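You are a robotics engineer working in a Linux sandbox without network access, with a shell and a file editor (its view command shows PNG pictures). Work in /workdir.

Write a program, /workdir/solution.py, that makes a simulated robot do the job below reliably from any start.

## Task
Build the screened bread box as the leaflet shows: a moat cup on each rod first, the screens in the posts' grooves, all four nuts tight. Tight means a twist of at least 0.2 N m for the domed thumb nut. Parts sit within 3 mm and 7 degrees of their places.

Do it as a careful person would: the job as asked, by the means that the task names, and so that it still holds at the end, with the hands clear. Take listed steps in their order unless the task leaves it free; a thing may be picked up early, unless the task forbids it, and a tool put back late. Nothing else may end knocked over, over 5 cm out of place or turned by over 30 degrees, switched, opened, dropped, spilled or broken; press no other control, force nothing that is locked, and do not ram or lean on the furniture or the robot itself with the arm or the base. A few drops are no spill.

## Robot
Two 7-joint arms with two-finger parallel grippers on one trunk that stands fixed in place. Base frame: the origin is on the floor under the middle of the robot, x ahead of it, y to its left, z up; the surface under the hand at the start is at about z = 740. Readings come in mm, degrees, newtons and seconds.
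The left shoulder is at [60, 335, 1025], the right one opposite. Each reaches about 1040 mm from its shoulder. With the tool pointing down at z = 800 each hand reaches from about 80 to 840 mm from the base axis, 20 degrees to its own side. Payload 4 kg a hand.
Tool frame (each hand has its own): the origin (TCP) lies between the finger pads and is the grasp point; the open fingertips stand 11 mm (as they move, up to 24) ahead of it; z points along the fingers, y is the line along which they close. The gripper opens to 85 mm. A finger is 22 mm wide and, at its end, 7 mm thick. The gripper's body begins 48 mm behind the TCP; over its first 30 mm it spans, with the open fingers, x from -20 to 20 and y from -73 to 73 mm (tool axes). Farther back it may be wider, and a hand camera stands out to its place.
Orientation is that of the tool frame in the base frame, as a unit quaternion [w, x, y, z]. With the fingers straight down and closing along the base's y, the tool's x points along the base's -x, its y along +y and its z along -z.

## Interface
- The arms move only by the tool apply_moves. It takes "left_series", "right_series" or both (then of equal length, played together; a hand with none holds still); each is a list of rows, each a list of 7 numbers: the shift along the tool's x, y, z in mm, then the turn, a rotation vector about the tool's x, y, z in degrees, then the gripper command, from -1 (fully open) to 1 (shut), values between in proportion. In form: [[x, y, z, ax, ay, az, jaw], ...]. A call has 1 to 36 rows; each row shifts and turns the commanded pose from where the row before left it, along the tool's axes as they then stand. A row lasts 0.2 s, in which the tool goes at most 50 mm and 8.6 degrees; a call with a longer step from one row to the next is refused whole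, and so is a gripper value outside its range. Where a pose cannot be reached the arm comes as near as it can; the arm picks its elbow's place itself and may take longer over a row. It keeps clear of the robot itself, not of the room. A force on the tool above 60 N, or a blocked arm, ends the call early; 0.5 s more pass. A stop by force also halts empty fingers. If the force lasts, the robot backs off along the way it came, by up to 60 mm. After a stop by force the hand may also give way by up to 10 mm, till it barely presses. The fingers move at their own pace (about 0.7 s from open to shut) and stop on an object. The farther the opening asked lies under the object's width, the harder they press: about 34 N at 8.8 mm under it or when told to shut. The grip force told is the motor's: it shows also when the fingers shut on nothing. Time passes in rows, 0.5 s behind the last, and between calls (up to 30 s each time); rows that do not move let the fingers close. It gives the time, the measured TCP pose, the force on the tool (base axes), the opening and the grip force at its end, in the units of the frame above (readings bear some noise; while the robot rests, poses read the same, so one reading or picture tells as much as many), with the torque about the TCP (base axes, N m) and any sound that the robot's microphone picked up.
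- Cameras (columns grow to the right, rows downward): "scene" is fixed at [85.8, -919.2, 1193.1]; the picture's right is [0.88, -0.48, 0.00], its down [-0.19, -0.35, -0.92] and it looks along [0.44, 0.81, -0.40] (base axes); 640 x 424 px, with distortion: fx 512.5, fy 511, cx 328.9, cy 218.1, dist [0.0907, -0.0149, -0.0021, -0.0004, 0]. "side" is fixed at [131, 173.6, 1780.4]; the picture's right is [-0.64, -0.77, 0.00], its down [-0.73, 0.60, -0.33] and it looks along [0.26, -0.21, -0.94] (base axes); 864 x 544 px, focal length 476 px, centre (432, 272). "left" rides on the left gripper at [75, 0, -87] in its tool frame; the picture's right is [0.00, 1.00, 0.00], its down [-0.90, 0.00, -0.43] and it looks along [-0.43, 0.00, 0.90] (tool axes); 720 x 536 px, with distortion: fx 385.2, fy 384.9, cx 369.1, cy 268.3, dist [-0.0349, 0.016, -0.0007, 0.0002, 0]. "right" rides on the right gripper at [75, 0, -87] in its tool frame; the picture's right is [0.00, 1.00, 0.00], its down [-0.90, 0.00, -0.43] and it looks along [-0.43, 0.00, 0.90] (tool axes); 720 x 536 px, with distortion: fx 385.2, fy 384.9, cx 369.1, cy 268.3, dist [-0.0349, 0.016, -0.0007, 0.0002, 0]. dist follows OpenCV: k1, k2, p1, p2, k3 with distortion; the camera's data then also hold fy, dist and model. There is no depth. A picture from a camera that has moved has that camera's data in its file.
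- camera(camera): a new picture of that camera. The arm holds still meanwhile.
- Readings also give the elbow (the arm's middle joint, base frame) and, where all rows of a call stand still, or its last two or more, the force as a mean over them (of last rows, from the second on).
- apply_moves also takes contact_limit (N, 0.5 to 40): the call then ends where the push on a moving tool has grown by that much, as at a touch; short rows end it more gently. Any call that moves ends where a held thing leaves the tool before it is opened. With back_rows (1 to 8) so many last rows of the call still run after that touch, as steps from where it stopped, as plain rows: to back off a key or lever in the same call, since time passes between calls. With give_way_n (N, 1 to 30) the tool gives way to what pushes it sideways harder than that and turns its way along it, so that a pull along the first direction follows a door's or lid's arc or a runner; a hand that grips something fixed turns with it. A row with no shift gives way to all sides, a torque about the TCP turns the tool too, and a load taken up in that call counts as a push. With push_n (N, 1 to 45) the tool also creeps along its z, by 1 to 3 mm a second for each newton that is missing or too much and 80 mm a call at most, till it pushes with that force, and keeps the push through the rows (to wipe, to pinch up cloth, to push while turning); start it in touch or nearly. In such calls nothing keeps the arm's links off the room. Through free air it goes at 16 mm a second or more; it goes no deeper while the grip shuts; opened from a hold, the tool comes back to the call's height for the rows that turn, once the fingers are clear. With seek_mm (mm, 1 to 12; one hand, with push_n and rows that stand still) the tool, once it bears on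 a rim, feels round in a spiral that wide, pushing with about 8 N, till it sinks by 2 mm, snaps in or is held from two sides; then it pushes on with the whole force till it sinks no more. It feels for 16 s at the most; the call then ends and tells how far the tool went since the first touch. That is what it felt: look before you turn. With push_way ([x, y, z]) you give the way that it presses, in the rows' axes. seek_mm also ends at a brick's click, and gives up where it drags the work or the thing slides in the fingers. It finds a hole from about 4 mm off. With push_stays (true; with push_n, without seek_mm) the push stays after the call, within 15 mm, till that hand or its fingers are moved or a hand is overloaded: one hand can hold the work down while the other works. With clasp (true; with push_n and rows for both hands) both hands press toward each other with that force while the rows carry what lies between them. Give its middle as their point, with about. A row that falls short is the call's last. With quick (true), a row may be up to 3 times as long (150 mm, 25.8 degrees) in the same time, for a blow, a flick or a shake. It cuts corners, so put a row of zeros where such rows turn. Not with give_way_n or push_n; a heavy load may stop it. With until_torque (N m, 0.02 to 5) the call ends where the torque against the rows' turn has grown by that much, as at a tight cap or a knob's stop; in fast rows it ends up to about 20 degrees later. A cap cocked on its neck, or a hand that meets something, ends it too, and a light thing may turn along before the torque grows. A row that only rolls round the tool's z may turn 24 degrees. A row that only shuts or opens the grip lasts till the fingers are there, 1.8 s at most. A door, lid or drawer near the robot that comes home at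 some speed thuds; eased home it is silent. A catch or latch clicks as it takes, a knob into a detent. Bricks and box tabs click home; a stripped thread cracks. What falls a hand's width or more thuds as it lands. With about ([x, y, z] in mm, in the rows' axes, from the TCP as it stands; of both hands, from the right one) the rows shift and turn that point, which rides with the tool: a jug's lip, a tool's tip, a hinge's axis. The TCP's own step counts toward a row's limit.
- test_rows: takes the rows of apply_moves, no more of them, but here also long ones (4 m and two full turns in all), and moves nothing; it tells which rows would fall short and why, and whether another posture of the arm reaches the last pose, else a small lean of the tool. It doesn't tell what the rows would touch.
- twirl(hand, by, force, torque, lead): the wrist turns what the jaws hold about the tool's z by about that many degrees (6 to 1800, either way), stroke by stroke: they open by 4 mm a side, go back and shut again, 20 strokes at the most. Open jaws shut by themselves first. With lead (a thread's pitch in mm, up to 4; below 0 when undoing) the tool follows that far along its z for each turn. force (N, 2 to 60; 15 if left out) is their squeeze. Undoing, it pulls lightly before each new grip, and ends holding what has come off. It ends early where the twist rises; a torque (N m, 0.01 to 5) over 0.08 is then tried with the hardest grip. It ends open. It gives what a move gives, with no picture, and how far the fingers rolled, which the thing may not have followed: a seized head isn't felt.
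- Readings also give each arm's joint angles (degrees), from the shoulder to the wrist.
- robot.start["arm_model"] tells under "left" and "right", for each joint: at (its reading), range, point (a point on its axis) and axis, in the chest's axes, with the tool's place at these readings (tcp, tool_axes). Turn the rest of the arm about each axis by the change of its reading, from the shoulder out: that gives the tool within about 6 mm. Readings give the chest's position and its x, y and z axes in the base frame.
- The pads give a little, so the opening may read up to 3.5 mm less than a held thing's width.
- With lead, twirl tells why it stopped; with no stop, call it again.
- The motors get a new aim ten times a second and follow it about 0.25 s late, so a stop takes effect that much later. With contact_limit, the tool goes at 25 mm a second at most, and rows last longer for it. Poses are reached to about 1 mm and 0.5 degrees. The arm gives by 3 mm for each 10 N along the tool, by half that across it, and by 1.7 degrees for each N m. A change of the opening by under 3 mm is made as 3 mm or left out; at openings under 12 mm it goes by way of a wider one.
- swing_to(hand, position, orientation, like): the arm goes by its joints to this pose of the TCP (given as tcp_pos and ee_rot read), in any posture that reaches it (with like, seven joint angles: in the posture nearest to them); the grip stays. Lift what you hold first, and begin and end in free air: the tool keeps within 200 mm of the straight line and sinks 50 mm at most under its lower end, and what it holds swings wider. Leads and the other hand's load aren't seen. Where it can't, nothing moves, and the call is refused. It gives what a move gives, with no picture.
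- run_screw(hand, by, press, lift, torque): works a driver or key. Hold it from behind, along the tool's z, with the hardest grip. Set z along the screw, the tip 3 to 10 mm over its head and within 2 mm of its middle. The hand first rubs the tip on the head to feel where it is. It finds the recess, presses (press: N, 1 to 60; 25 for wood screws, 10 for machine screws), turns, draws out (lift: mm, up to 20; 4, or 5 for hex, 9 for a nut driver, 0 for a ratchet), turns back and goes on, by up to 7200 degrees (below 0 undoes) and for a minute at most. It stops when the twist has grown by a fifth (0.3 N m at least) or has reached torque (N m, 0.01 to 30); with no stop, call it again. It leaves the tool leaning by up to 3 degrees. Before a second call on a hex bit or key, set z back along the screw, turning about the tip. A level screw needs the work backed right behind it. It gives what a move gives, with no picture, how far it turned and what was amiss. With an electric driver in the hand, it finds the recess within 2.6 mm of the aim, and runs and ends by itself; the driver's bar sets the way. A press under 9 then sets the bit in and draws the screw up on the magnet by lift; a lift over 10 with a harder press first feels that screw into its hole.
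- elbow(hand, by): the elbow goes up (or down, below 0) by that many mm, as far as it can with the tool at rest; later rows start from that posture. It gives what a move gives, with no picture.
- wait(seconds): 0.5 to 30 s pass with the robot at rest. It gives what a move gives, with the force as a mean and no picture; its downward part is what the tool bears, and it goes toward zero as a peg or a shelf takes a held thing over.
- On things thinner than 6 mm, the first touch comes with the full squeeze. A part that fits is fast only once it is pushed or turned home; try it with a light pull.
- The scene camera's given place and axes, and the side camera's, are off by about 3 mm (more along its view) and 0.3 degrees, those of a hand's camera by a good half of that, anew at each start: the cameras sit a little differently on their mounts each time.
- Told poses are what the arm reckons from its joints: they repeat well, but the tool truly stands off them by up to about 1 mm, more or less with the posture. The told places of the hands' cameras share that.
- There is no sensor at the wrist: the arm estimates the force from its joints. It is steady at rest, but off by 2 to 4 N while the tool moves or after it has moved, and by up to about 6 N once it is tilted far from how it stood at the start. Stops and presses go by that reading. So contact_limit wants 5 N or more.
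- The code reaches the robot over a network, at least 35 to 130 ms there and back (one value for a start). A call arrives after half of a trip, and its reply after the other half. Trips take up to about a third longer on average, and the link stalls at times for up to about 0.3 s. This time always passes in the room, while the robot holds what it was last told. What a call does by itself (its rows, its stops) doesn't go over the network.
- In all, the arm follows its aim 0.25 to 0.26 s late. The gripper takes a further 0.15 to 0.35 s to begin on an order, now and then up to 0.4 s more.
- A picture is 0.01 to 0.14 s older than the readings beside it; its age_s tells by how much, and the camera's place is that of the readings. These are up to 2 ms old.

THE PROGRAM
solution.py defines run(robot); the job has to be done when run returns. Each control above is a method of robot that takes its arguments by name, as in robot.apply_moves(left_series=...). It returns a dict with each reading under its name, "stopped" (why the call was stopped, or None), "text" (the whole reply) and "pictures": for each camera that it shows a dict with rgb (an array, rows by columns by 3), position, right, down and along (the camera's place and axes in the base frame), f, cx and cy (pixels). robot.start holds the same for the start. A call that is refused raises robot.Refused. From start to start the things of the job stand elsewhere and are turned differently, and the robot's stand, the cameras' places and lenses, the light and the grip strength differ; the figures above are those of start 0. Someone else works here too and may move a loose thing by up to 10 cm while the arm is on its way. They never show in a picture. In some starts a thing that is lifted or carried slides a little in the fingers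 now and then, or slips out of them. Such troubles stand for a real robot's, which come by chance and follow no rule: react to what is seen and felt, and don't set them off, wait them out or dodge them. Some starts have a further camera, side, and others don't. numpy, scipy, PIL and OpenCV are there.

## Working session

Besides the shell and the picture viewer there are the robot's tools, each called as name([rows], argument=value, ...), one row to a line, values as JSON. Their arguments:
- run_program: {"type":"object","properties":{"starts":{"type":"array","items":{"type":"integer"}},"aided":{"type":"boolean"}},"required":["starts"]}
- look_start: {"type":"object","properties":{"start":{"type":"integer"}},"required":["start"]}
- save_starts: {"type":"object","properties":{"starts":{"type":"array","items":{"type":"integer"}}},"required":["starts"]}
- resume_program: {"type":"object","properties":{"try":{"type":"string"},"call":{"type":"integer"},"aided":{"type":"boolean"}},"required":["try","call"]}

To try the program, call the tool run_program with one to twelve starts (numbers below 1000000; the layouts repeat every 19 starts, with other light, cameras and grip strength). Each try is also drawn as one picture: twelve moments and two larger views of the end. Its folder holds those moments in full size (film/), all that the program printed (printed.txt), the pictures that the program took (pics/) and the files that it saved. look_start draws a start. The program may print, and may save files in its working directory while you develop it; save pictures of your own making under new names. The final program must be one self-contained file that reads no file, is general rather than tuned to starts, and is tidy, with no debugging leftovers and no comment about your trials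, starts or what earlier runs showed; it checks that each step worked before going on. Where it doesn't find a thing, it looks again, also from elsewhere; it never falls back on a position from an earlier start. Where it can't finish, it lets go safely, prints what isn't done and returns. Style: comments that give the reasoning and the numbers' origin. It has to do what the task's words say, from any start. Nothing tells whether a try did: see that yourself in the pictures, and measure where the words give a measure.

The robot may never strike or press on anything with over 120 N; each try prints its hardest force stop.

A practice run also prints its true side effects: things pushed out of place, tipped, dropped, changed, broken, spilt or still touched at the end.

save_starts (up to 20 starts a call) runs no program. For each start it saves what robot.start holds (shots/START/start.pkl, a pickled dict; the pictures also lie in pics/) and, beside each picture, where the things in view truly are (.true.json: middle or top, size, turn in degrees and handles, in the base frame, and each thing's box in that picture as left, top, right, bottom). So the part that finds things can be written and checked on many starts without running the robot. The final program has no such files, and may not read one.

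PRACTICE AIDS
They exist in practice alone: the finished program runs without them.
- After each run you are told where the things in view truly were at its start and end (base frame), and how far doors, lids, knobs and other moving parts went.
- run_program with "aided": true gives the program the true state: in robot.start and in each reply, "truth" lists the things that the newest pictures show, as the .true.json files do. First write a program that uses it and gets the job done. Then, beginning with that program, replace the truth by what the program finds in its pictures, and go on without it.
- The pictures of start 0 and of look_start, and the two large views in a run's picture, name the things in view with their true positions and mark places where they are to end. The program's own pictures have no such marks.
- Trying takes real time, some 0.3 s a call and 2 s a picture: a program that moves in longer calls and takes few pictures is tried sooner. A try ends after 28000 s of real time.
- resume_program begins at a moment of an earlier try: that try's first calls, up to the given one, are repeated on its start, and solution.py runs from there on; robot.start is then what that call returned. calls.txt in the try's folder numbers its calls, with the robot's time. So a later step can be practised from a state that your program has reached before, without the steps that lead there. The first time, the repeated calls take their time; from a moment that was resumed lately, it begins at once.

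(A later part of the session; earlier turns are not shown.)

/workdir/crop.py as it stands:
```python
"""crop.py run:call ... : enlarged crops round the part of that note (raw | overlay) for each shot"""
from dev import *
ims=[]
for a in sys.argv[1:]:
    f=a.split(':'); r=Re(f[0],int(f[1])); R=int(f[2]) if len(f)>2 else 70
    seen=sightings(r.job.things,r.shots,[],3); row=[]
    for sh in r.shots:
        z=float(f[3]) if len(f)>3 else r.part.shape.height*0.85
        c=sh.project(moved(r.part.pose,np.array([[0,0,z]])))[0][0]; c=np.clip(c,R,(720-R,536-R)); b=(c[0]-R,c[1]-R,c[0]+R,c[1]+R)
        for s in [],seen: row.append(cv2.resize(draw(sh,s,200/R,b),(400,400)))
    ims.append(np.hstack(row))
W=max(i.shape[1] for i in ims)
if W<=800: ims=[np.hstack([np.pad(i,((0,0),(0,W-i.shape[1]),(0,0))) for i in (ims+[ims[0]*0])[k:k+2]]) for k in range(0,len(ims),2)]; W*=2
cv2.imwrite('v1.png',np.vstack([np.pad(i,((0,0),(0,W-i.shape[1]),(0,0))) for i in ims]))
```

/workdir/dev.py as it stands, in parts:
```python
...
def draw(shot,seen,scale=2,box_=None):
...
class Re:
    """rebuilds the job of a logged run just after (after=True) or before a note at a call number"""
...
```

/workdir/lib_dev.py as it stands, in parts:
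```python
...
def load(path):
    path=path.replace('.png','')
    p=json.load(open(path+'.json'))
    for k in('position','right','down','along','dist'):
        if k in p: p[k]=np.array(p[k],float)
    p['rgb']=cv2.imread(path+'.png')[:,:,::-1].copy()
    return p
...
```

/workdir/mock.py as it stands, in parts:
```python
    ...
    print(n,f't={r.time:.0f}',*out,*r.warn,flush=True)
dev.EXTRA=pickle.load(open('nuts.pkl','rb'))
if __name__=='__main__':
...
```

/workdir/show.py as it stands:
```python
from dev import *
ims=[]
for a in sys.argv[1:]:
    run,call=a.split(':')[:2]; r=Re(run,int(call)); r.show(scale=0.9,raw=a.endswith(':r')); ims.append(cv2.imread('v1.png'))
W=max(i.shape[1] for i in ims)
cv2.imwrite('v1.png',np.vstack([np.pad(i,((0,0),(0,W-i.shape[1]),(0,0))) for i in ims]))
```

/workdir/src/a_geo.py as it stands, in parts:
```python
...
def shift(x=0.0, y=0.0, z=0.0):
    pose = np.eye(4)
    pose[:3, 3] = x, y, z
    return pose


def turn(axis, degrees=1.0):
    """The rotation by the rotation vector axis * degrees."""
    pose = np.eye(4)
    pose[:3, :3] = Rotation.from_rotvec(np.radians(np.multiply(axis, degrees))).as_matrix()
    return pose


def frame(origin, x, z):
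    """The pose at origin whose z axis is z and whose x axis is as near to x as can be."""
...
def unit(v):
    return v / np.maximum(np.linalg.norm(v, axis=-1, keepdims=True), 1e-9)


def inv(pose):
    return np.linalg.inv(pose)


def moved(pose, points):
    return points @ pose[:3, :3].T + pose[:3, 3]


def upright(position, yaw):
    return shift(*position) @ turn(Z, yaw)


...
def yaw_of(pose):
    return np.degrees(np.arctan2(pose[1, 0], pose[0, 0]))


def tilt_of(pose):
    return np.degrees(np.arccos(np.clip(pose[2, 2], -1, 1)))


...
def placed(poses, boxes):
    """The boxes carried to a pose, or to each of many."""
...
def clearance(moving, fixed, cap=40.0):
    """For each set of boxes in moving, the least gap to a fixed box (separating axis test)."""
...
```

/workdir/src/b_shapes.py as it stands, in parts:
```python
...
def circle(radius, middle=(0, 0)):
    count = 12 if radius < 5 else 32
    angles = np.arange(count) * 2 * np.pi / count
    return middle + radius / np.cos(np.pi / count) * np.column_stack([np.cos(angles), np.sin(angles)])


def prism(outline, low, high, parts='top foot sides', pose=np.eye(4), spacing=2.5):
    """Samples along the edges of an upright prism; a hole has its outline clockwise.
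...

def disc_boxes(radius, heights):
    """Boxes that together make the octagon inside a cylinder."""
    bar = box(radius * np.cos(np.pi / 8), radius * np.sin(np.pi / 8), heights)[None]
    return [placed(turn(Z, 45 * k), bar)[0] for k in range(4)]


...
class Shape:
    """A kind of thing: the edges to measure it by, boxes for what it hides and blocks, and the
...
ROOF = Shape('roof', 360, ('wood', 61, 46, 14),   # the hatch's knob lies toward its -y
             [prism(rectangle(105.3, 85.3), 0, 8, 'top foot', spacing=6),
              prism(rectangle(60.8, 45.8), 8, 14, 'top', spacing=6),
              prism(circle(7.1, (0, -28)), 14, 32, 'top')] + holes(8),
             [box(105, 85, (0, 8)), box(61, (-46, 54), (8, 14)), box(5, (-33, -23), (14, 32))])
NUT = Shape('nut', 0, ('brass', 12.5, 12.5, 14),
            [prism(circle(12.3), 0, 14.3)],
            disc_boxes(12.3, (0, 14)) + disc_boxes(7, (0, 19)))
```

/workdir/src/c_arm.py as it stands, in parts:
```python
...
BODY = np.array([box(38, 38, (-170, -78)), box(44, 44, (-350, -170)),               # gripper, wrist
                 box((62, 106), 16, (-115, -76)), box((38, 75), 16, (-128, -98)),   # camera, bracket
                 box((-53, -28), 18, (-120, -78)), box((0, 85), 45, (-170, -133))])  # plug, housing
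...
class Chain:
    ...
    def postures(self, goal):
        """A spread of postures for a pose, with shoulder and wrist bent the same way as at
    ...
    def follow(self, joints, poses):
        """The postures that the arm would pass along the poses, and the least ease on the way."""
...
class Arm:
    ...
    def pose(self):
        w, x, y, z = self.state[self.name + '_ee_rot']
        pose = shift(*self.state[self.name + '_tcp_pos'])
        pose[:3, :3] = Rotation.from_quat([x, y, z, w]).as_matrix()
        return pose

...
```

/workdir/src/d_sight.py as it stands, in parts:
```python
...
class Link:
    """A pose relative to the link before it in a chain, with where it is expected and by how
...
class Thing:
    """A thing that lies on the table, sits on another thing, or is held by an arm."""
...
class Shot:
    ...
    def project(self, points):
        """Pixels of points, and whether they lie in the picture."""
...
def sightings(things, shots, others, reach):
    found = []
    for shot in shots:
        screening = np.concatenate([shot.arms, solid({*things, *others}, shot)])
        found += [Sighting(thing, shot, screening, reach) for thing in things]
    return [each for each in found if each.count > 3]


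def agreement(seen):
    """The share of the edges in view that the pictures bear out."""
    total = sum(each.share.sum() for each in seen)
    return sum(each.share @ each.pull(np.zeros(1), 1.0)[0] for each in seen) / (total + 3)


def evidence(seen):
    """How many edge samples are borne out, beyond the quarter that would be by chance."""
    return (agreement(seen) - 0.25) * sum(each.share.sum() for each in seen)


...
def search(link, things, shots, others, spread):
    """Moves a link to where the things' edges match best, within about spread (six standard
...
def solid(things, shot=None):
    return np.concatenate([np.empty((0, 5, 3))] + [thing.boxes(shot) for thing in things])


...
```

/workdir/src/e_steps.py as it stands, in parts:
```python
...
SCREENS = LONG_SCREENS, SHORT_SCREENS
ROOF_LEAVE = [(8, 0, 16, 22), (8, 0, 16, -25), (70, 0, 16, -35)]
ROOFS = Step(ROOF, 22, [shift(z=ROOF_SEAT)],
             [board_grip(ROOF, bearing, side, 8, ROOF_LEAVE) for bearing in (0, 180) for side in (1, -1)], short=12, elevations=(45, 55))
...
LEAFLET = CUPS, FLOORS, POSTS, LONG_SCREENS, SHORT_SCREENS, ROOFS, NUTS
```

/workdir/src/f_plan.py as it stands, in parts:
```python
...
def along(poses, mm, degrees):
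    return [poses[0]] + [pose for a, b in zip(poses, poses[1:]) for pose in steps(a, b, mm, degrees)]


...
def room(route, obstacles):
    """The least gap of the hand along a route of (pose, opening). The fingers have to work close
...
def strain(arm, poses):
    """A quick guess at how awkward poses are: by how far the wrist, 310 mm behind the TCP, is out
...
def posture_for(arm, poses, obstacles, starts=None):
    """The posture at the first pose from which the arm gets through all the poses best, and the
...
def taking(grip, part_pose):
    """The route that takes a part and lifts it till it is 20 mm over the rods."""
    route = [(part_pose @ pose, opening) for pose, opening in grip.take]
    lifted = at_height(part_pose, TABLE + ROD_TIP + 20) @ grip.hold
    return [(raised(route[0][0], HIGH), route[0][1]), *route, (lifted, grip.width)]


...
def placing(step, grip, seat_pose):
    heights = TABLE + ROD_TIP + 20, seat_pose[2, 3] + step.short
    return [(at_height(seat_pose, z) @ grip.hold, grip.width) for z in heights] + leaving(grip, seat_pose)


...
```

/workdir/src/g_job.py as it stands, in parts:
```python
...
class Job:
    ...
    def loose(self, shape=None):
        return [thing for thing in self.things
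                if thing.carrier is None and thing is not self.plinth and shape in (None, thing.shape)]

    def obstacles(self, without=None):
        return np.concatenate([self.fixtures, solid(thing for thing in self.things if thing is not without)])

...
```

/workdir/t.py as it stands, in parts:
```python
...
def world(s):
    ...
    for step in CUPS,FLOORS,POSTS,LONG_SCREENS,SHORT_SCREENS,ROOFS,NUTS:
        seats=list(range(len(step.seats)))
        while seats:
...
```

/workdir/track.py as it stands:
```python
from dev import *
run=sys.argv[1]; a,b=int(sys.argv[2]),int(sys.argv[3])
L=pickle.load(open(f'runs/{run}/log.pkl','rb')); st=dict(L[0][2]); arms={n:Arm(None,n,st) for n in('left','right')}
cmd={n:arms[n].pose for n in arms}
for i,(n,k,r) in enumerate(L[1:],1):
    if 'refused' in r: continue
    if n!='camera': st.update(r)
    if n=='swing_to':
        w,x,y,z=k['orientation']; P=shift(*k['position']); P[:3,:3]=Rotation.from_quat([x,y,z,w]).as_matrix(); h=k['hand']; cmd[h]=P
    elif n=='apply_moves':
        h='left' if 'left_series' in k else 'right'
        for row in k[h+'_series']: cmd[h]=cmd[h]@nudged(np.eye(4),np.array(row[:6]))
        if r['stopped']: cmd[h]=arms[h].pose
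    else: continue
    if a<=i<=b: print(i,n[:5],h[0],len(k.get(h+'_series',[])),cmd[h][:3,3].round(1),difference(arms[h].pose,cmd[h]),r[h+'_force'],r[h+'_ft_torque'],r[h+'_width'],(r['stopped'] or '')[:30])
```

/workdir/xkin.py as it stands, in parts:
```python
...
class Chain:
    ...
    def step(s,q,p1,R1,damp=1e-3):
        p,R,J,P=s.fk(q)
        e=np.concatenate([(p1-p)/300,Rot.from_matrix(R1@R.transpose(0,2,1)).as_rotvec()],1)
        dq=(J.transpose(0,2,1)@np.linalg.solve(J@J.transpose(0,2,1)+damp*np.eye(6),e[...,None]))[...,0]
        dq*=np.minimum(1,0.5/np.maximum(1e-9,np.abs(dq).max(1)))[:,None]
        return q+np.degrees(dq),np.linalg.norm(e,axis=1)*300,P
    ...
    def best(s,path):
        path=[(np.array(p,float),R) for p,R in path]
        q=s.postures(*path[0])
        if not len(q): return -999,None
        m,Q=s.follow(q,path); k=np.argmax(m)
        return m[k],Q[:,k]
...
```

```bash
cd /workdir; python track.py 025_start9 339 345 | cut -c1-190; ls runs/025_start9/film | tail -4; python - <<'E'
import cv2,glob,numpy as np
fs=sorted(glob.glob('/workdir/runs/025_start9/film/*')); print(fs[-3:]); im=cv2.imread('/workdir/runs/025_start9/film.png'); print(im.shape)
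cv2.imwrite('/workdir/v1.png',im[im.shape[0]//2:])
E
```

```text
340 apply l 1 [ 428.8 -300.2  891.2] [-0.1   0.06  0.08  0.1  -0.2   0.13] [0.4, -1.4, 0.4] [0.26, 0.05, -0.16] 36.0 
341 apply l 7 [ 428.7 -300.3  836.3] [-0.01  0.28  0.35  0.14 -0.23  0.17] [-0.5, -1.1, 1.6] [0.25, 0.08, -0.13] 36.0 
342 apply l 1 [ 428.7 -300.3  836.3] [-0.31 -0.02  0.85  0.19 -0.03 -0.04] [-0.2, -0.8, 1.2] [0.08, 0.04, -0.17] 22.0 
343 apply l 1 [ 428.8 -300.3  836. ] [-0.43  0.01  1.1   0.27 -0.03 -0.03] [-0.1, -0.7, 1.1] [0.06, 0.04, -0.18] 22.0 
344 apply l 4 [ 428.9 -299.7  881.3] [0. 0. 0. 0. 0. 0.] [0.3, -1.7, -1.0] [0.14, -0.05, -0.07] 0.0 stopped in row 4 (left hand): 
08_338s.png
09_420s.png
10_505s.png
11_619s.png
['/workdir/runs/025_start9/film/09_420s.png', '/workdir/runs/025_start9/film/10_505s.png', '/workdir/runs/025_start9/film/11_619s.png']
(1000, 1280, 3)
```

View /workdir/v1.png

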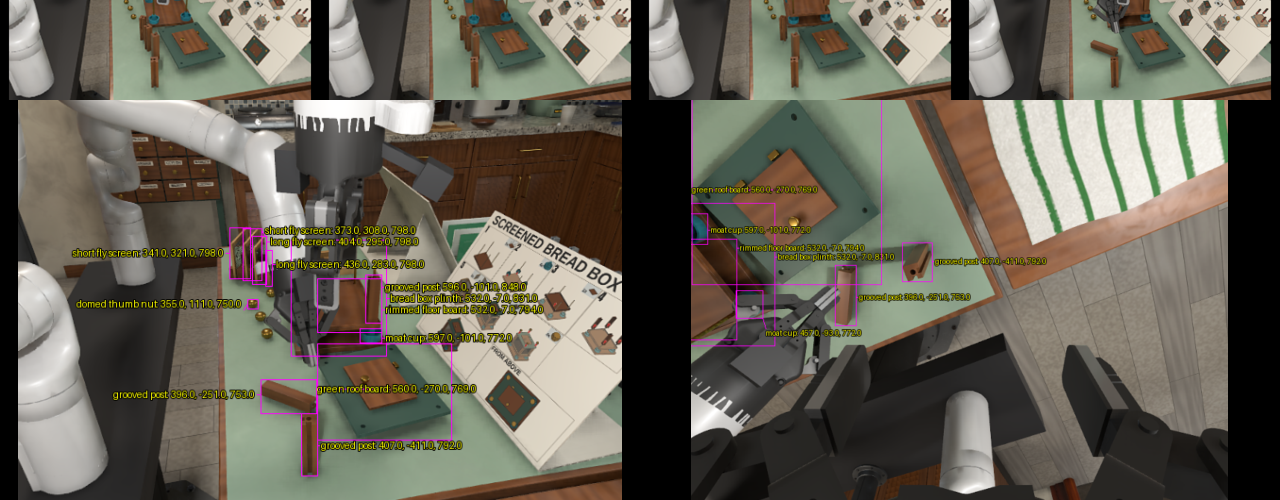

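```bash
cd /workdir; grep -E "^ *(51[3-9]|52[0-9]|53[0-9]) .* measure" runs/025_start0/notes.txt | cut -c1-190 | head -7; python crop.py 025_start0:513:45:8 025_start2:602:45:8 025_start6:506:45:8 025_start2:640:45:8; cp v1.png v2.png; python crop.py 025_start0:533:60:8 025_start2:636:45:8; python -c "
import cv2,numpy as np
cv2.imwrite('v1.png',np.vstack([cv2.imread('v2.png'),cv2.imread('v1.png')]))"
```

```text
 520 p204 t974 c167 measure match=[(32, (0.36))] built=[0.0] at=[ 315.2 -150.   942.6] tilt=2.0 true-est=[ 33.  140.3] foot=740.0 plinth=[0.5 1.2]
 524 p206 t982 c169 measure match=[(32, (0.31)), (43, (0.23))] built=[(0.71), (0.73)] at=[ 579.  -132.3  943.6] tilt=2.0 true-est=[-230.6  122.4] foot=740.0 plinth=[1.1 0.8]
 527 p208 t985 c171 measure match=[(46, (0.27)), (52, (0.37))] built=[(0.67), (0.71)] at=[ 581.2 -134.4  927.6] tilt=8.0 true-est=[-232.1  125.1] foot=740.0 plinth=[1.  0.7]
 530 p210 t989 c172 measure match=[(45, (0.17)), (48, (0.4))] built=[(0.7), (0.71)] at=[ 579.4 -130.4  925.5] tilt=1.8 true-est=[-231.1  120.6] foot=740.0 plinth=[1.5 0.5]
 533 p212 t992 c174 measure match=[(46, (0.2)), (48, (0.42))] built=[(0.66), (0.72)] at=[ 578.1 -130.1  925.9] tilt=0.9 true-est=[-230.   120.3] foot=740.0 plinth=[1.6 0.8]
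 536 p214 t995 c176 measure match=[(46, (0.19)), (49, (0.4))] built=[(0.67), (0.72)] at=[ 579.6 -129.   925.6] tilt=6.7 true-est=[-230.9  119.9] foot=740.0 plinth=[1.4 0.8]
 537 p214 t1002 c176 STOP why=stopped in row 3 (left hand): it sank and bears again, or is held from two sides; the commanded pose is now the measured one
```

View /workdir/v1.png

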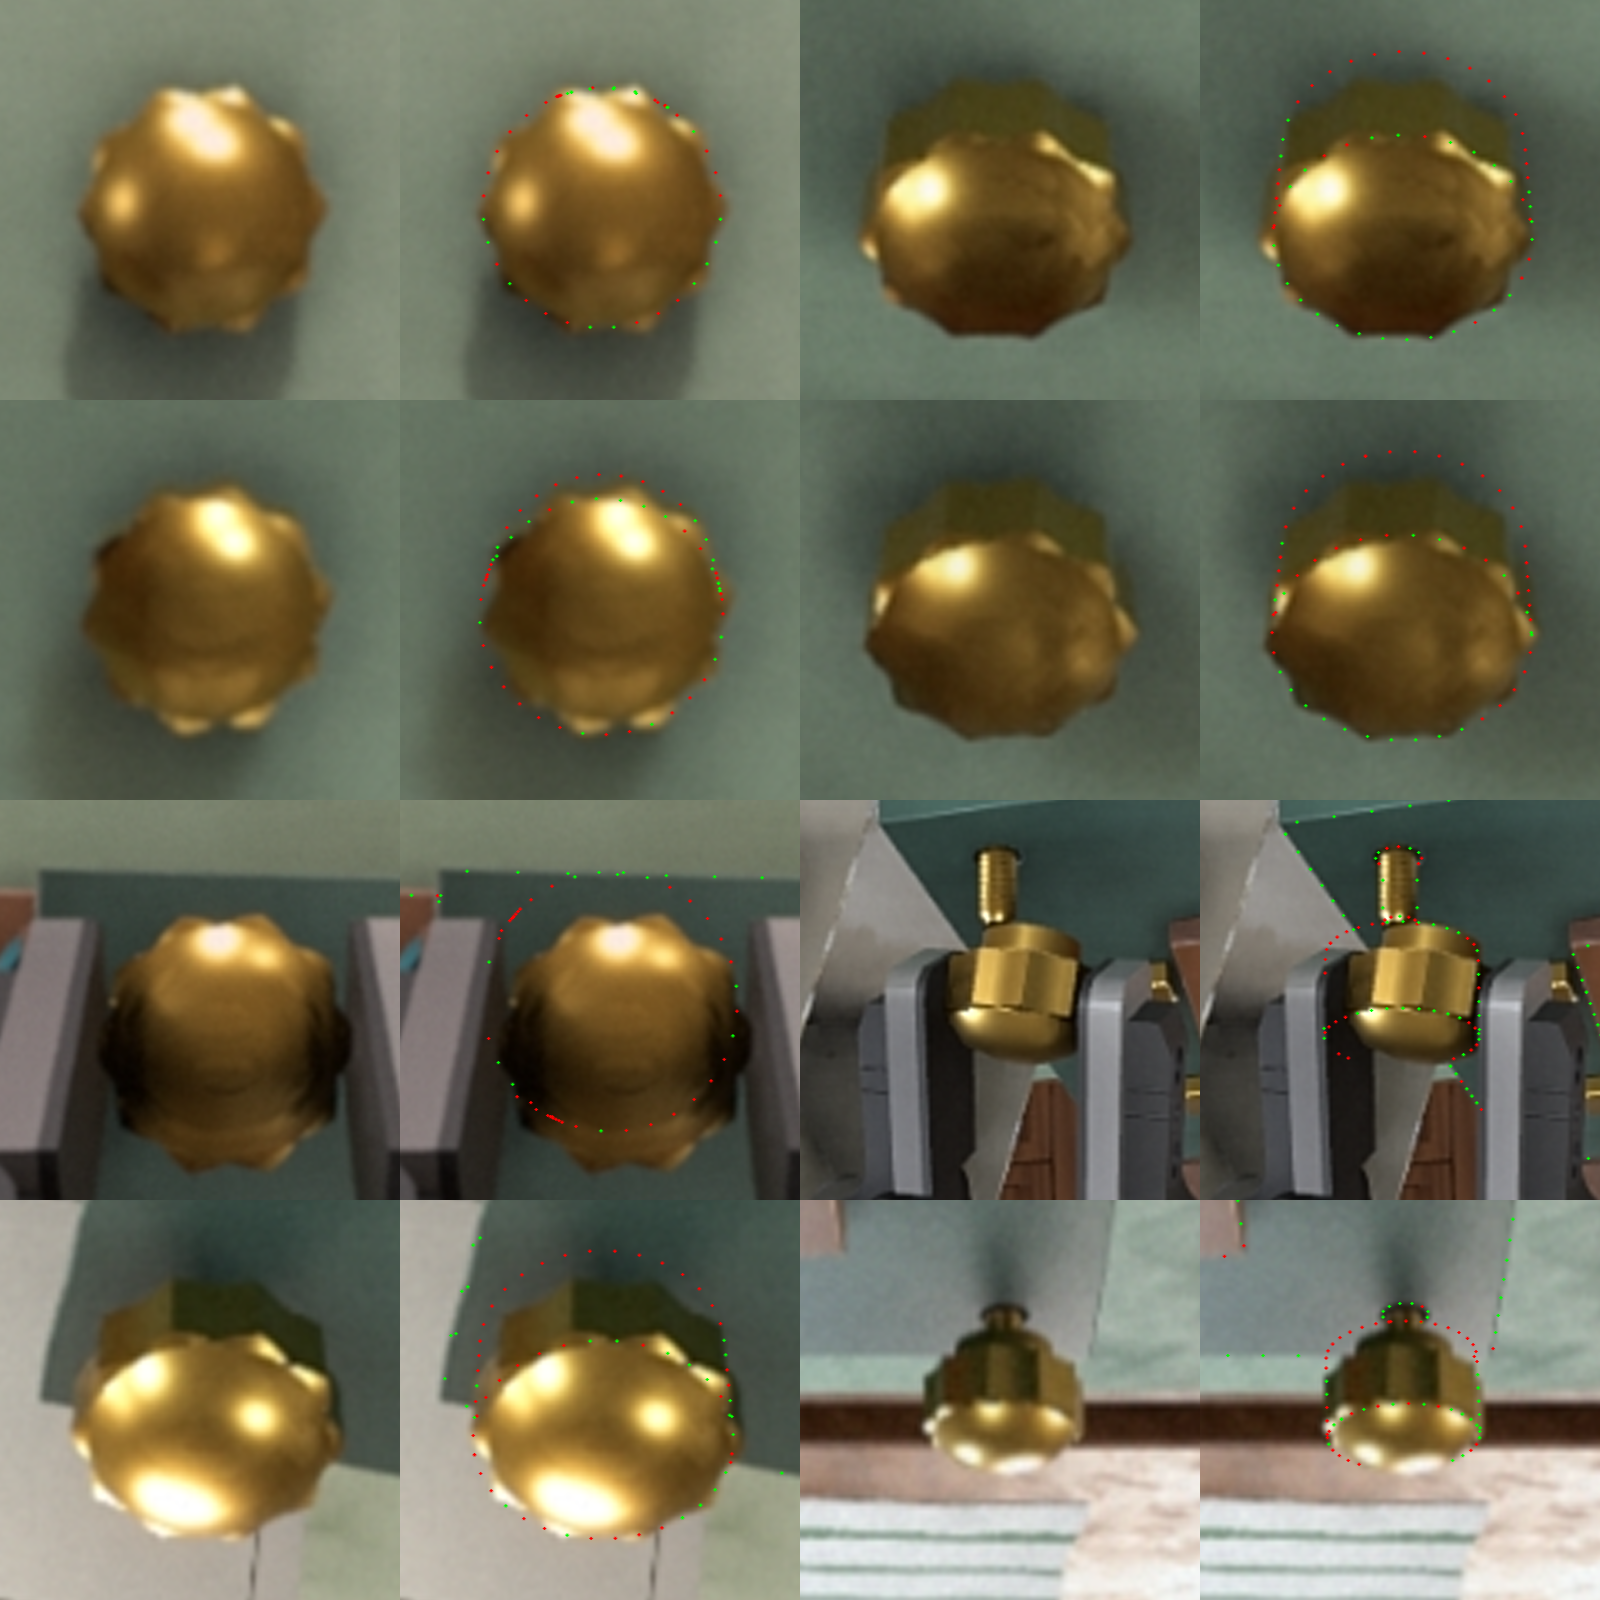

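```bash
cd /workdir; python - <<'E'
def sub(f,a,b):
    s=open(f).read(); assert s.count(a)==1,(f,a,s.count(a)); open(f,'w').write(s.replace(a,b))
B='src/b_shapes.py'
sub(B,'''def disc_boxes(''','''def star(outer, inner, points):
    """A star outline with notches on the y axis."""
    angles = np.pi / 2 + np.arange(2 * points) * np.pi / points
    return np.tile([inner, outer], points)[:, None] * np.column_stack([np.cos(angles), np.sin(angles)])


def dome(radius, low, high):
    """Samples like those of a prism, for the contour of half an ellipsoid."""
    def at(longitude, latitude):
        ball = moved(turn(Z, longitude) @ turn(Y, -latitude), X)
        return ball * (radius, radius, high - low) + low * Z, unit(ball / (radius, radius, high - low))

    samples = []
    for a, b in itertools.product(range(0, 360, 12), range(8, 88, 16)):
        for p, q in (6, 0), (0, 8):          # the edges toward the next facet round, and the next one up
            run = at(a + p + q, b + q + p)[0] - at(a + p - q, b + q - p)[0]
            samples.append((at(a + p, b + q)[0], unit(run), at(a, b)[1], at(a + 2 * p, b + 2 * q)[1], (1, 0, 0)))
    return np.array(samples, float)


def disc_boxes(''')
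s=open(B).read(); i=s.index("NUT = Shape(")
open(B,'w').write(s[:i]+'''NUT = Shape('nut', 36, ('brass', 12.5, 12.5, 14),
            [prism(star(13, 11.5, 10), 4.5, 14.3, spacing=2), prism(circle(9.5), 0, 4.5, 'foot sides'), dome(11.4, 14.3, 20)],
            disc_boxes(12.2, (4.5, 14.3)) + disc_boxes(9.5, (0, 17)))
''')
E
cat > nutfit.py <<'E'
from dev import *
import dev
cases=[('025_start0',513),('025_start2',602),('025_start6',506),('025_start2',640),('025_start0',533),('025_start0',524),('025_start2',636),('025_start2',613),('025_start2',631)]
R=[]
for run,c in cases:
    try: R.append(Re(run,c))
    except IndexError: print('skip',run,c)
def setm(p):
    NUT.edges=np.concatenate([prism(star(p[0],p[1],10),p[2],p[3],spacing=2),prism(circle(p[4]),0,p[2],'foot sides'),dome(p[5],p[3],p[6])])
    NUT.boxes=np.array(disc_boxes(p[1]*1.04,(p[2],p[3]))+disc_boxes(p[4],(0,17)))
p=np.array([13,11.5,4.5,14.3,9.5,11.4,20]); setm(p)
for r in R:
    t=r.part; held=t.carrier is not None; b=t.pose; best=None
    base=frame(b[:3,3],X,Z); pre=b@inv(t.link.pose)
    for yaw in 0,12,24:
      for dx,dy in [(0,0)]+([(3,0),(-3,0),(0,3),(0,-3)] if held else []):
        t.link.pose=inv(pre)@shift(dx,dy)@base@turn(Z,yaw)
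        search(t.link,[t],r.shots,r.job.things,np.array([1.5,1.5,1.5 if held else .1,1 if held else .01,1 if held else .01,6]))
        e=evidence(sightings([t],r.shots,r.job.things,3))
        if best is None or e>best[0]: best=e,t.link.pose
    t.link=Link(best[1],[1,1,1 if held else .1,1 if held else .01,1 if held else .01,6]); r.sp=t.link.spread/2
def score(p,keep=False):
    setm(p); out=[]
    for r in R:
        t=r.part; b=t.link.pose; search(t.link,[t],r.shots,r.job.things,r.sp); out.append(agreement(sightings([t],r.shots,r.job.things,3)))
        if not keep: t.link.pose=b
    return np.array(out)
cur=score(p,True); print(cur)
for d in .6,.3,.15:
    for k in range(7):
        for s in 1,-1:
            while 1:
                q=p.copy(); q[k]+=s*d; v=score(q)
                if v.mean()>cur.mean()+.002: p,cur=q,score(q,True)
                else: break
    print(p,cur)
score(p,True); ims=[]
for r in R:
    seen=sightings([r.part],r.shots,r.job.things,3); print(r.part.pose[:3,3],round(tilt_of(r.part.pose),1),end='; ')
    for sh in r.shots:
        c=sh.project(moved(r.part.pose,np.array([[0,0,9.]])))[0][0]; ims.append(cv2.resize(draw(sh,seen,3,(c[0]-50,c[1]-50,c[0]+50,c[1]+50)),(300,300)))
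ims+=[ims[0]*0]*(-len(ims)%5); cv2.imwrite('v1.png',np.vstack([np.hstack(ims[k:k+5]) for k in range(0,len(ims),5)]))
E
time python nutfit.py
```

```text
[0.47 0.42 0.33 0.42 0.38 0.49 0.46 0.4  0.43]
[13.  11.5  4.5 13.7  8.3 11.4 19.4] [0.45 0.43 0.34 0.42 0.41 0.5  0.48 0.47 0.52]
[13.  11.8  4.8 13.7  8.3 11.4 19.4] [0.51 0.5  0.35 0.48 0.43 0.5  0.48 0.54 0.53]
[13.  11.8  4.8 13.7  8.3 11.4 19.4] [0.51 0.5  0.35 0.48 0.43 0.5  0.48 0.54 0.53]
[ 315.56 -148.61  739.99] 0.0; [390.59   8.83 740.02] 0.0; [385.52  -8.91 739.91] 0.0; [381.76  70.71 740.11] 0.0; [ 575.09 -126.61  922.88] 4.2; [ 578.68 -132.13  942.17] 0.8; [604.78 -99.48 915.47] 0.7; [602.82 -96.73 942.52] 1.3; [604.24 -99.45 915.84] 0.6; 
real	0m21.144s
user	0m20.947s
sys	0m0.307s
```

View /workdir/v1.png

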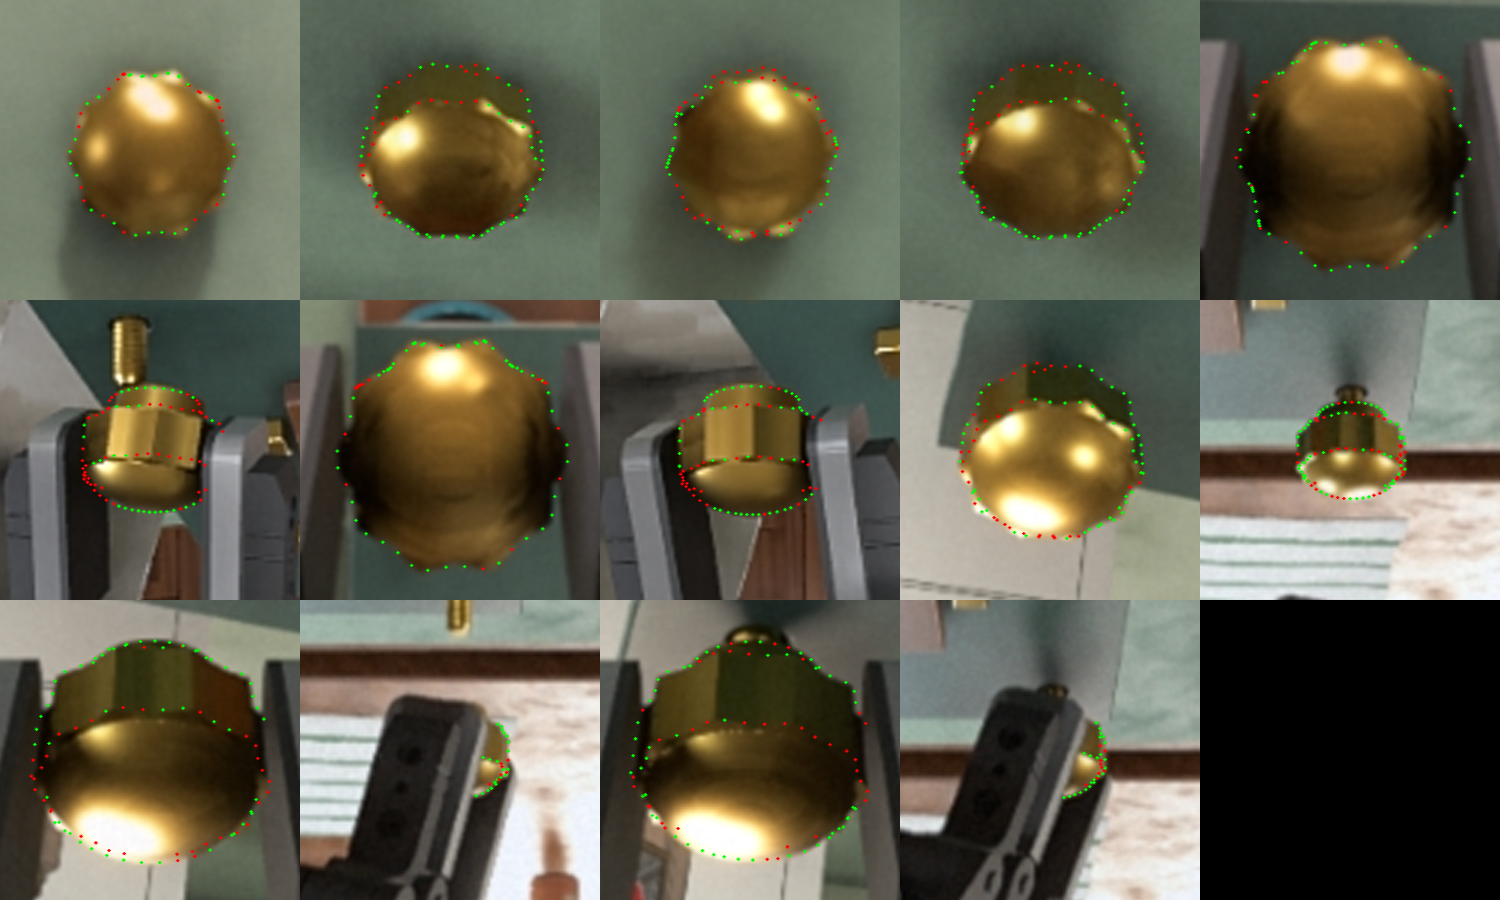

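```bash
cd /workdir; sed -i "s/star(13, 11.5, 10), 4.5, 14.3, spacing=2), prism(circle(9.5), 0, 4.5, 'foot sides'), dome(11.4, 14.3, 20)\]/star(13, 11.8, 10), 4.8, 13.8, spacing=2), prism(circle(8.4), 0, 4.8, 'foot sides'),\n             dome(11.4, 13.8, 19.5)]/; s/disc_boxes(12.2, (4.5, 14.3)) + disc_boxes(9.5, (0, 17))/disc_boxes(12.2, (4.8, 13.8)) + disc_boxes(8.4, (0, 17))/" src/b_shapes.py; cat > why2.py <<'E'
from dev import *
def explain(step,arms,parts,seats,plinth,obstacles,G=-3):
    def show(tag,route,ob):
        P=[p for p,_ in route]; gap=room(route,ob); out=[]
        for arm in arms:
            st=strain(arm,P)
            if st>40: out.append('-'); continue
            J=arm.chain.postures(P[0]); e=arm.chain.follow(J,along(P,40,8))[1].max() if len(J) else -99
            j,e2=posture_for(arm,P,np.concatenate([ob,arm.other.parked]))
            out.append(f"{arm.name[0]}:s{st:.0f} e{e:.0f}/{e2:.0f} p{clearance(placed(P,BODY),arm.other.parked).min():.0f}")
        if gap>G and out!=['-','-']:
            k=int(np.argmin([room(route,np.array([ob[0],b])) for b in ob[1:]]))+1
            print('  ',tag,f'gap {gap:.0f}',*out,ob[k][0].round() if gap<5 else '')
    for gi,grip in enumerate(step.grips):
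        for spin in step.spins:
            for part in parts: show(f'take g{gi} {part.pose[:2,3].round()} {yaw_of(part.pose@spin):.0f}',taking(grip,part.pose@spin),obstacles(part))
        for spin in step.spins[::1 if step.shape.period else 3]:
            for seat in seats: S=plinth.pose@step.seats[seat]@spin; show(f'place g{gi} {S[:2,3].round()} {yaw_of(S):.0f}',placing(step,grip,S),obstacles(parts[0]))
if __name__=='__main__':
    for run in sys.argv[1:]:
        S=pickle.load(open(f'runs/{run}/snap.pkl','rb')); r=Re(run,S[-1]['call']); j=r.job
        print(run,'stand fronts',[(round(b[0,1]),round(b[0,0]-b[4,0])) for b in j.fixtures[3:11]])
        explain(ROOFS,j.arms,j.loose(ROOF),[0],j.plinth,j.obstacles,-30)
E
python why2.py 025_start1 025_start3
```

```text
025_start1 stand fronts [(-439, 704), (-339, 704), (-239, 704), (-139, 704), (-39, 684), (61, 684), (161, 684), (261, 684)]
   take g0 [ 528. -384.] -104 gap -20 l:s3 e39/-inf p40 r:s18 e6/-inf p40 [ 558. -189.  839.]
   place g0 [505. -88.] -100 gap 3 l:s0 e48/-inf p40 - [520.   1. 848.]
   take g1 [ 528. -384.] -104 gap -20 l:s3 e10/-inf p40 r:s18 e6/-inf p40 [ 558. -189.  839.]
   place g1 [505. -88.] -100 gap 3 l:s0 e42/-inf p40 - [520.   1. 848.]
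   take g2 [ 528. -384.] -104 gap 6 - r:s9 e21/20 p40 
   place g2 [505. -88.] -100 gap 3 - r:s2 e33/-inf p40 [ 490. -178.  847.]
   take g3 [ 528. -384.] -104 gap 6 - r:s9 e29/29 p40 
   place g3 [505. -88.] -100 gap 3 - r:s2 e33/-inf p40 [ 490. -178.  847.]
025_start3 stand fronts [(-406, 722), (-306, 722), (-206, 722), (-106, 722), (-6, 732), (94, 732), (194, 732), (294, 732)]
   take g0 [ 591. -306.] -86 gap -20 l:s0 e47/30 p40 r:s19 e14/-inf p40 [572. -56. 792.]
   place g0 [571. -57.] -91 gap 3 l:s0 e49/-inf p40 - [573.  34. 848.]
   take g1 [ 591. -306.] -86 gap -20 l:s0 e21/-inf p40 r:s19 e13/-inf p40 [572. -56. 792.]
   place g1 [571. -57.] -91 gap 3 l:s0 e44/-inf p40 - [573.  34. 848.]
   take g2 [ 591. -306.] -86 gap 6 - r:s15 e9/9 p40 
   place g2 [571. -57.] -91 gap 3 - r:s1 e39/-inf p40 [ 569. -147.  847.]
   take g3 [ 591. -306.] -86 gap 6 - r:s15 e9/9 p40 
   place g3 [571. -57.] -91 gap 3 - r:s1 e45/-inf p40 [ 569. -147.  847.]
```

```bash
cd /workdir; sed -i 's/ROOF_LEAVE = \[(8, 0, 16, 22), (8, 0, 16, -25)/ROOF_LEAVE = [(9, 0, 16, 22), (9, 0, 16, -25)/' src/e_steps.py; cat > why.py <<'E'
"""why.py step layouts: explains the planner's options for one step with the earlier steps built"""
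from t import *
from why2 import explain
import dev
step=getattr(dev,sys.argv[1]); EX=pickle.load(open('nuts.pkl','rb'))
for n in map(int,sys.argv[2:]):
    arms,T,pl,fixed=world(n); T+=[Thing(NUT,upright((*p,740),0),[1]*6) for p in EX.get(n,[])]
    for st in LEAFLET[:LEAFLET.index(step)]:
        for p,seat in zip([t for t in T if t.shape is st.shape],st.seats): p.carrier=pl; p.link=Link(seat,[1]*6)
    print('layout',n,pl.pose[:2,3],round(yaw_of(pl.pose)))
    explain(step,arms,[t for t in T if t.shape is step.shape][:int(os.environ.get('N',4))],eval(os.environ.get('S','range(len(step.seats))')),pl,lambda part:np.concatenate([fixed,solid(t for t in T if t is not part)]),float(os.environ.get('G',-3)))
E
G=-19 python why.py FLOORS 12 15 18 | cut -c1-120; G=-19 N=1 python why.py SHORT_SCREENS 4 | grep -v take | cut -c1-120
```

```text
layout 12 [662.  -1.] -90
   take g0 [718. 251.] -92 gap 6 l:s22 e-99/-inf p40 - 
   place g0 [662.  -1.] -90 gap 7 l:s0 e39/38 p40 - 
   place g0 [662.  -1.] 90 gap -6 - r:s0 e26/-inf p40 [ 698. -249.  773.]
   take g1 [718. 251.] -92 gap 6 l:s22 e-99/-inf p40 - 
   place g1 [662.  -1.] 90 gap -6 - r:s0 e39/-inf p40 [ 698. -249.  773.]
layout 15 [510.  10.] -76
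   take g0 [542. 303.] -84 gap 6 l:s8 e32/32 p40 - 
   place g0 [510.  10.] 104 gap 0 - r:s3 e30/-inf p40 [ 517. -281.  766.]
   take g1 [542. 303.] -84 gap 6 l:s8 e24/24 p40 - 
   place g1 [510.  10.] 104 gap -10 - r:s3 e40/-inf p40 [810.  10. 878.]
layout 18 [434. -51.] -91
   take g0 [540. 225.] -104 gap 2 l:s11 e15/15 p40 - [820. -51. 878.]
   place g0 [434. -51.] -91 gap -3 l:s4 e27/-inf p40 - [394. 261. 798.]
   place g0 [434. -51.] 89 gap -18 - r:s4 e27/27 p40 [ 354. -253.  792.]
   take g1 [540. 225.] -104 gap 6 l:s11 e14/14 p40 - 
   place g1 [434. -51.] 89 gap -4 - r:s4 e27/27 p40 [ 501. -318.  766.]
layout 4 [616.   0.] 178
   place g0 [526.   3.] -92 gap 20 l:s7 e28/28 p40 r:s7 e27/27 p40 
   place g0 [706.  -3.] -92 gap -4 l:s27 e-99/-inf p40 r:s26 e-99/-inf p40 [910.   0. 878.]
   place g0 [526.   3.] 88 gap 20 l:s7 e28/28 p40 r:s7 e27/27 p40 
   place g0 [706.  -3.] 88 gap -4 l:s27 e-99/-inf p40 r:s26 e-99/-inf p40 [910.   0. 878.]
   place g1 [526.   3.] -92 gap 20 l:s2 e42/30 p40 r:s24 e4/4 p40 
   place g1 [706.  -3.] -92 gap -5 l:s15 e-99/-inf p40 - [910.   0. 878.]
   place g1 [526.   3.] 88 gap 20 l:s21 e8/8 p40 r:s1 e39/32 p40 
   place g1 [706.  -3.] 88 gap -4 - r:s14 e-99/-inf p40 [910.   0. 878.]
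   place g2 [526.   3.] -92 gap 20 l:s21 e8/8 p40 r:s1 e45/40 p40 
   place g2 [706.  -3.] -92 gap -4 - r:s14 e-99/-inf p40 [910.   0. 878.]
   place g2 [526.   3.] 88 gap 20 l:s2 e44/40 p40 r:s24 e4/4 p40 
   place g2 [706.  -3.] 88 gap -5 l:s15 e-99/-inf p40 - [910.   0. 878.]
```

```bash
cd /workdir; ls -la --time-style=full-iso runs/025_start*/printed.txt | awk '{print $7}' | cut -c1-8 | tr '\n' ' '; echo; awk '$1>=470 && $1<=565' runs/025_start2/notes.txt | grep -E "way|measure|viewpoint" | awk '{ $2=""; $3=""; $4=""; print }' | cut -c1-170 | sed -n '1,14p'; python show.py 025_start2:$(awk '$1>=470 && $1<=565' runs/025_start2/notes.txt | grep " down " | sed -n '1p' | awk '{print $1}')
```

```text
04:18:52 04:09:29 04:16:29 04:07:17 04:10:50 03:58:35 
472    measure match=[(186, (0.56)), (155, (0.48))] built=[(0.58), (0.67)] at=[534.7 -94.8 904.2] tilt=0.1 true-est=[ 0.4 -0.3] foot=916.0 plinth=[ 1.1 -0.4]
475    measure match=[(187, (0.56)), (156, (0.45))] built=[(0.57), (0.66)] at=[534.4 -95. 903.9] tilt=0.0 true-est=[ 0.6 -0. ] foot=918.0 plinth=[ 1.1 -0.5]
478    measure match=[(179, (0.58)), (173, (0.43))] built=[(0.57), (0.65)] at=[533.7 -94.5 889.1] tilt=0.4 true-est=[ 0.9 -0.5] foot=900.0 plinth=[ 1. -0.5]
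481    measure match=[(183, (0.57)), (156, (0.46))] built=[(0.58), (0.66)] at=[533.7 -92.7 905.5] tilt=0.2 true-est=[ 0.2 -0.4] foot=918.0 plinth=[ 1. -0.4]
484    measure match=[(175, (0.56)), (160, (0.45))] built=[(0.57), (0.66)] at=[534.1 -95.2 903.6] tilt=0.4 true-est=[ 0.2 -0.6] foot=918.0 plinth=[ 1. -0.5]
487    measure match=[(184, (0.56)), (156, (0.48))] built=[(0.59), (0.67)] at=[534.5 -94.6 904.5] tilt=0.2 true-est=[ 0.3 -0.4] foot=919.0 plinth=[ 1. -0.4]
490    measure match=[(179, (0.57)), (174, (0.44))] built=[(0.56), (0.65)] at=[534.6 -95.8 886.6] tilt=0.0 true-est=[ 0.4 -0.2] foot=897.0 plinth=[ 1. -0.5]
493    measure match=[(182, (0.59)), (155, (0.5))] built=[(0.57), (0.66)] at=[534.4 -94. 904.6] tilt=0.1 true-est=[ 0.7 -1.1] foot=916.0 plinth=[ 1. -0.3]
496    measure match=[(175, (0.57)), (160, (0.48))] built=[(0.57), (0.67)] at=[535.2 -95.4 903.4] tilt=0.2 true-est=[ 0. -0.7] foot=917.0 plinth=[ 1.1 -0.6]
499    measure match=[(184, (0.56)), (159, (0.46))] built=[(0.57), (0.68)] at=[534.1 -95. 903.7] tilt=0.1 true-est=[ 0.9 -0.1] foot=919.0 plinth=[ 1.1 -0.4]
502    measure match=[(175, (0.59)), (173, (0.44))] built=[(0.53), (0.66)] at=[534.9 -96.3 886.9] tilt=0.1 true-est=[ 0. -0.7] foot=898.0 plinth=[ 0.9 -0.4]
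505    measure match=[(185, (0.56)), (155, (0.49))] built=[(0.57), (0.68)] at=[534.8 -94.4 904.3] tilt=0.2 true-est=[ 0.4 -0.6] foot=916.0 plinth=[ 1.1 -0.6]
508    measure match=[(185, (0.56)), (155, (0.46))] built=[(0.56), (0.67)] at=[534.1 -95.4 904. ] tilt=0.1 true-est=[ 0.9 -0.5] foot=917.0 plinth=[ 1. -0.5]
511    measure match=[(188, (0.54)), (159, (0.46))] built=[(0.59), (0.66)] at=[534.6 -95.6 903.3] tilt=0.0 true-est=[ 0.4 -0.4] foot=919.0 plinth=[ 1. -0.6]
```

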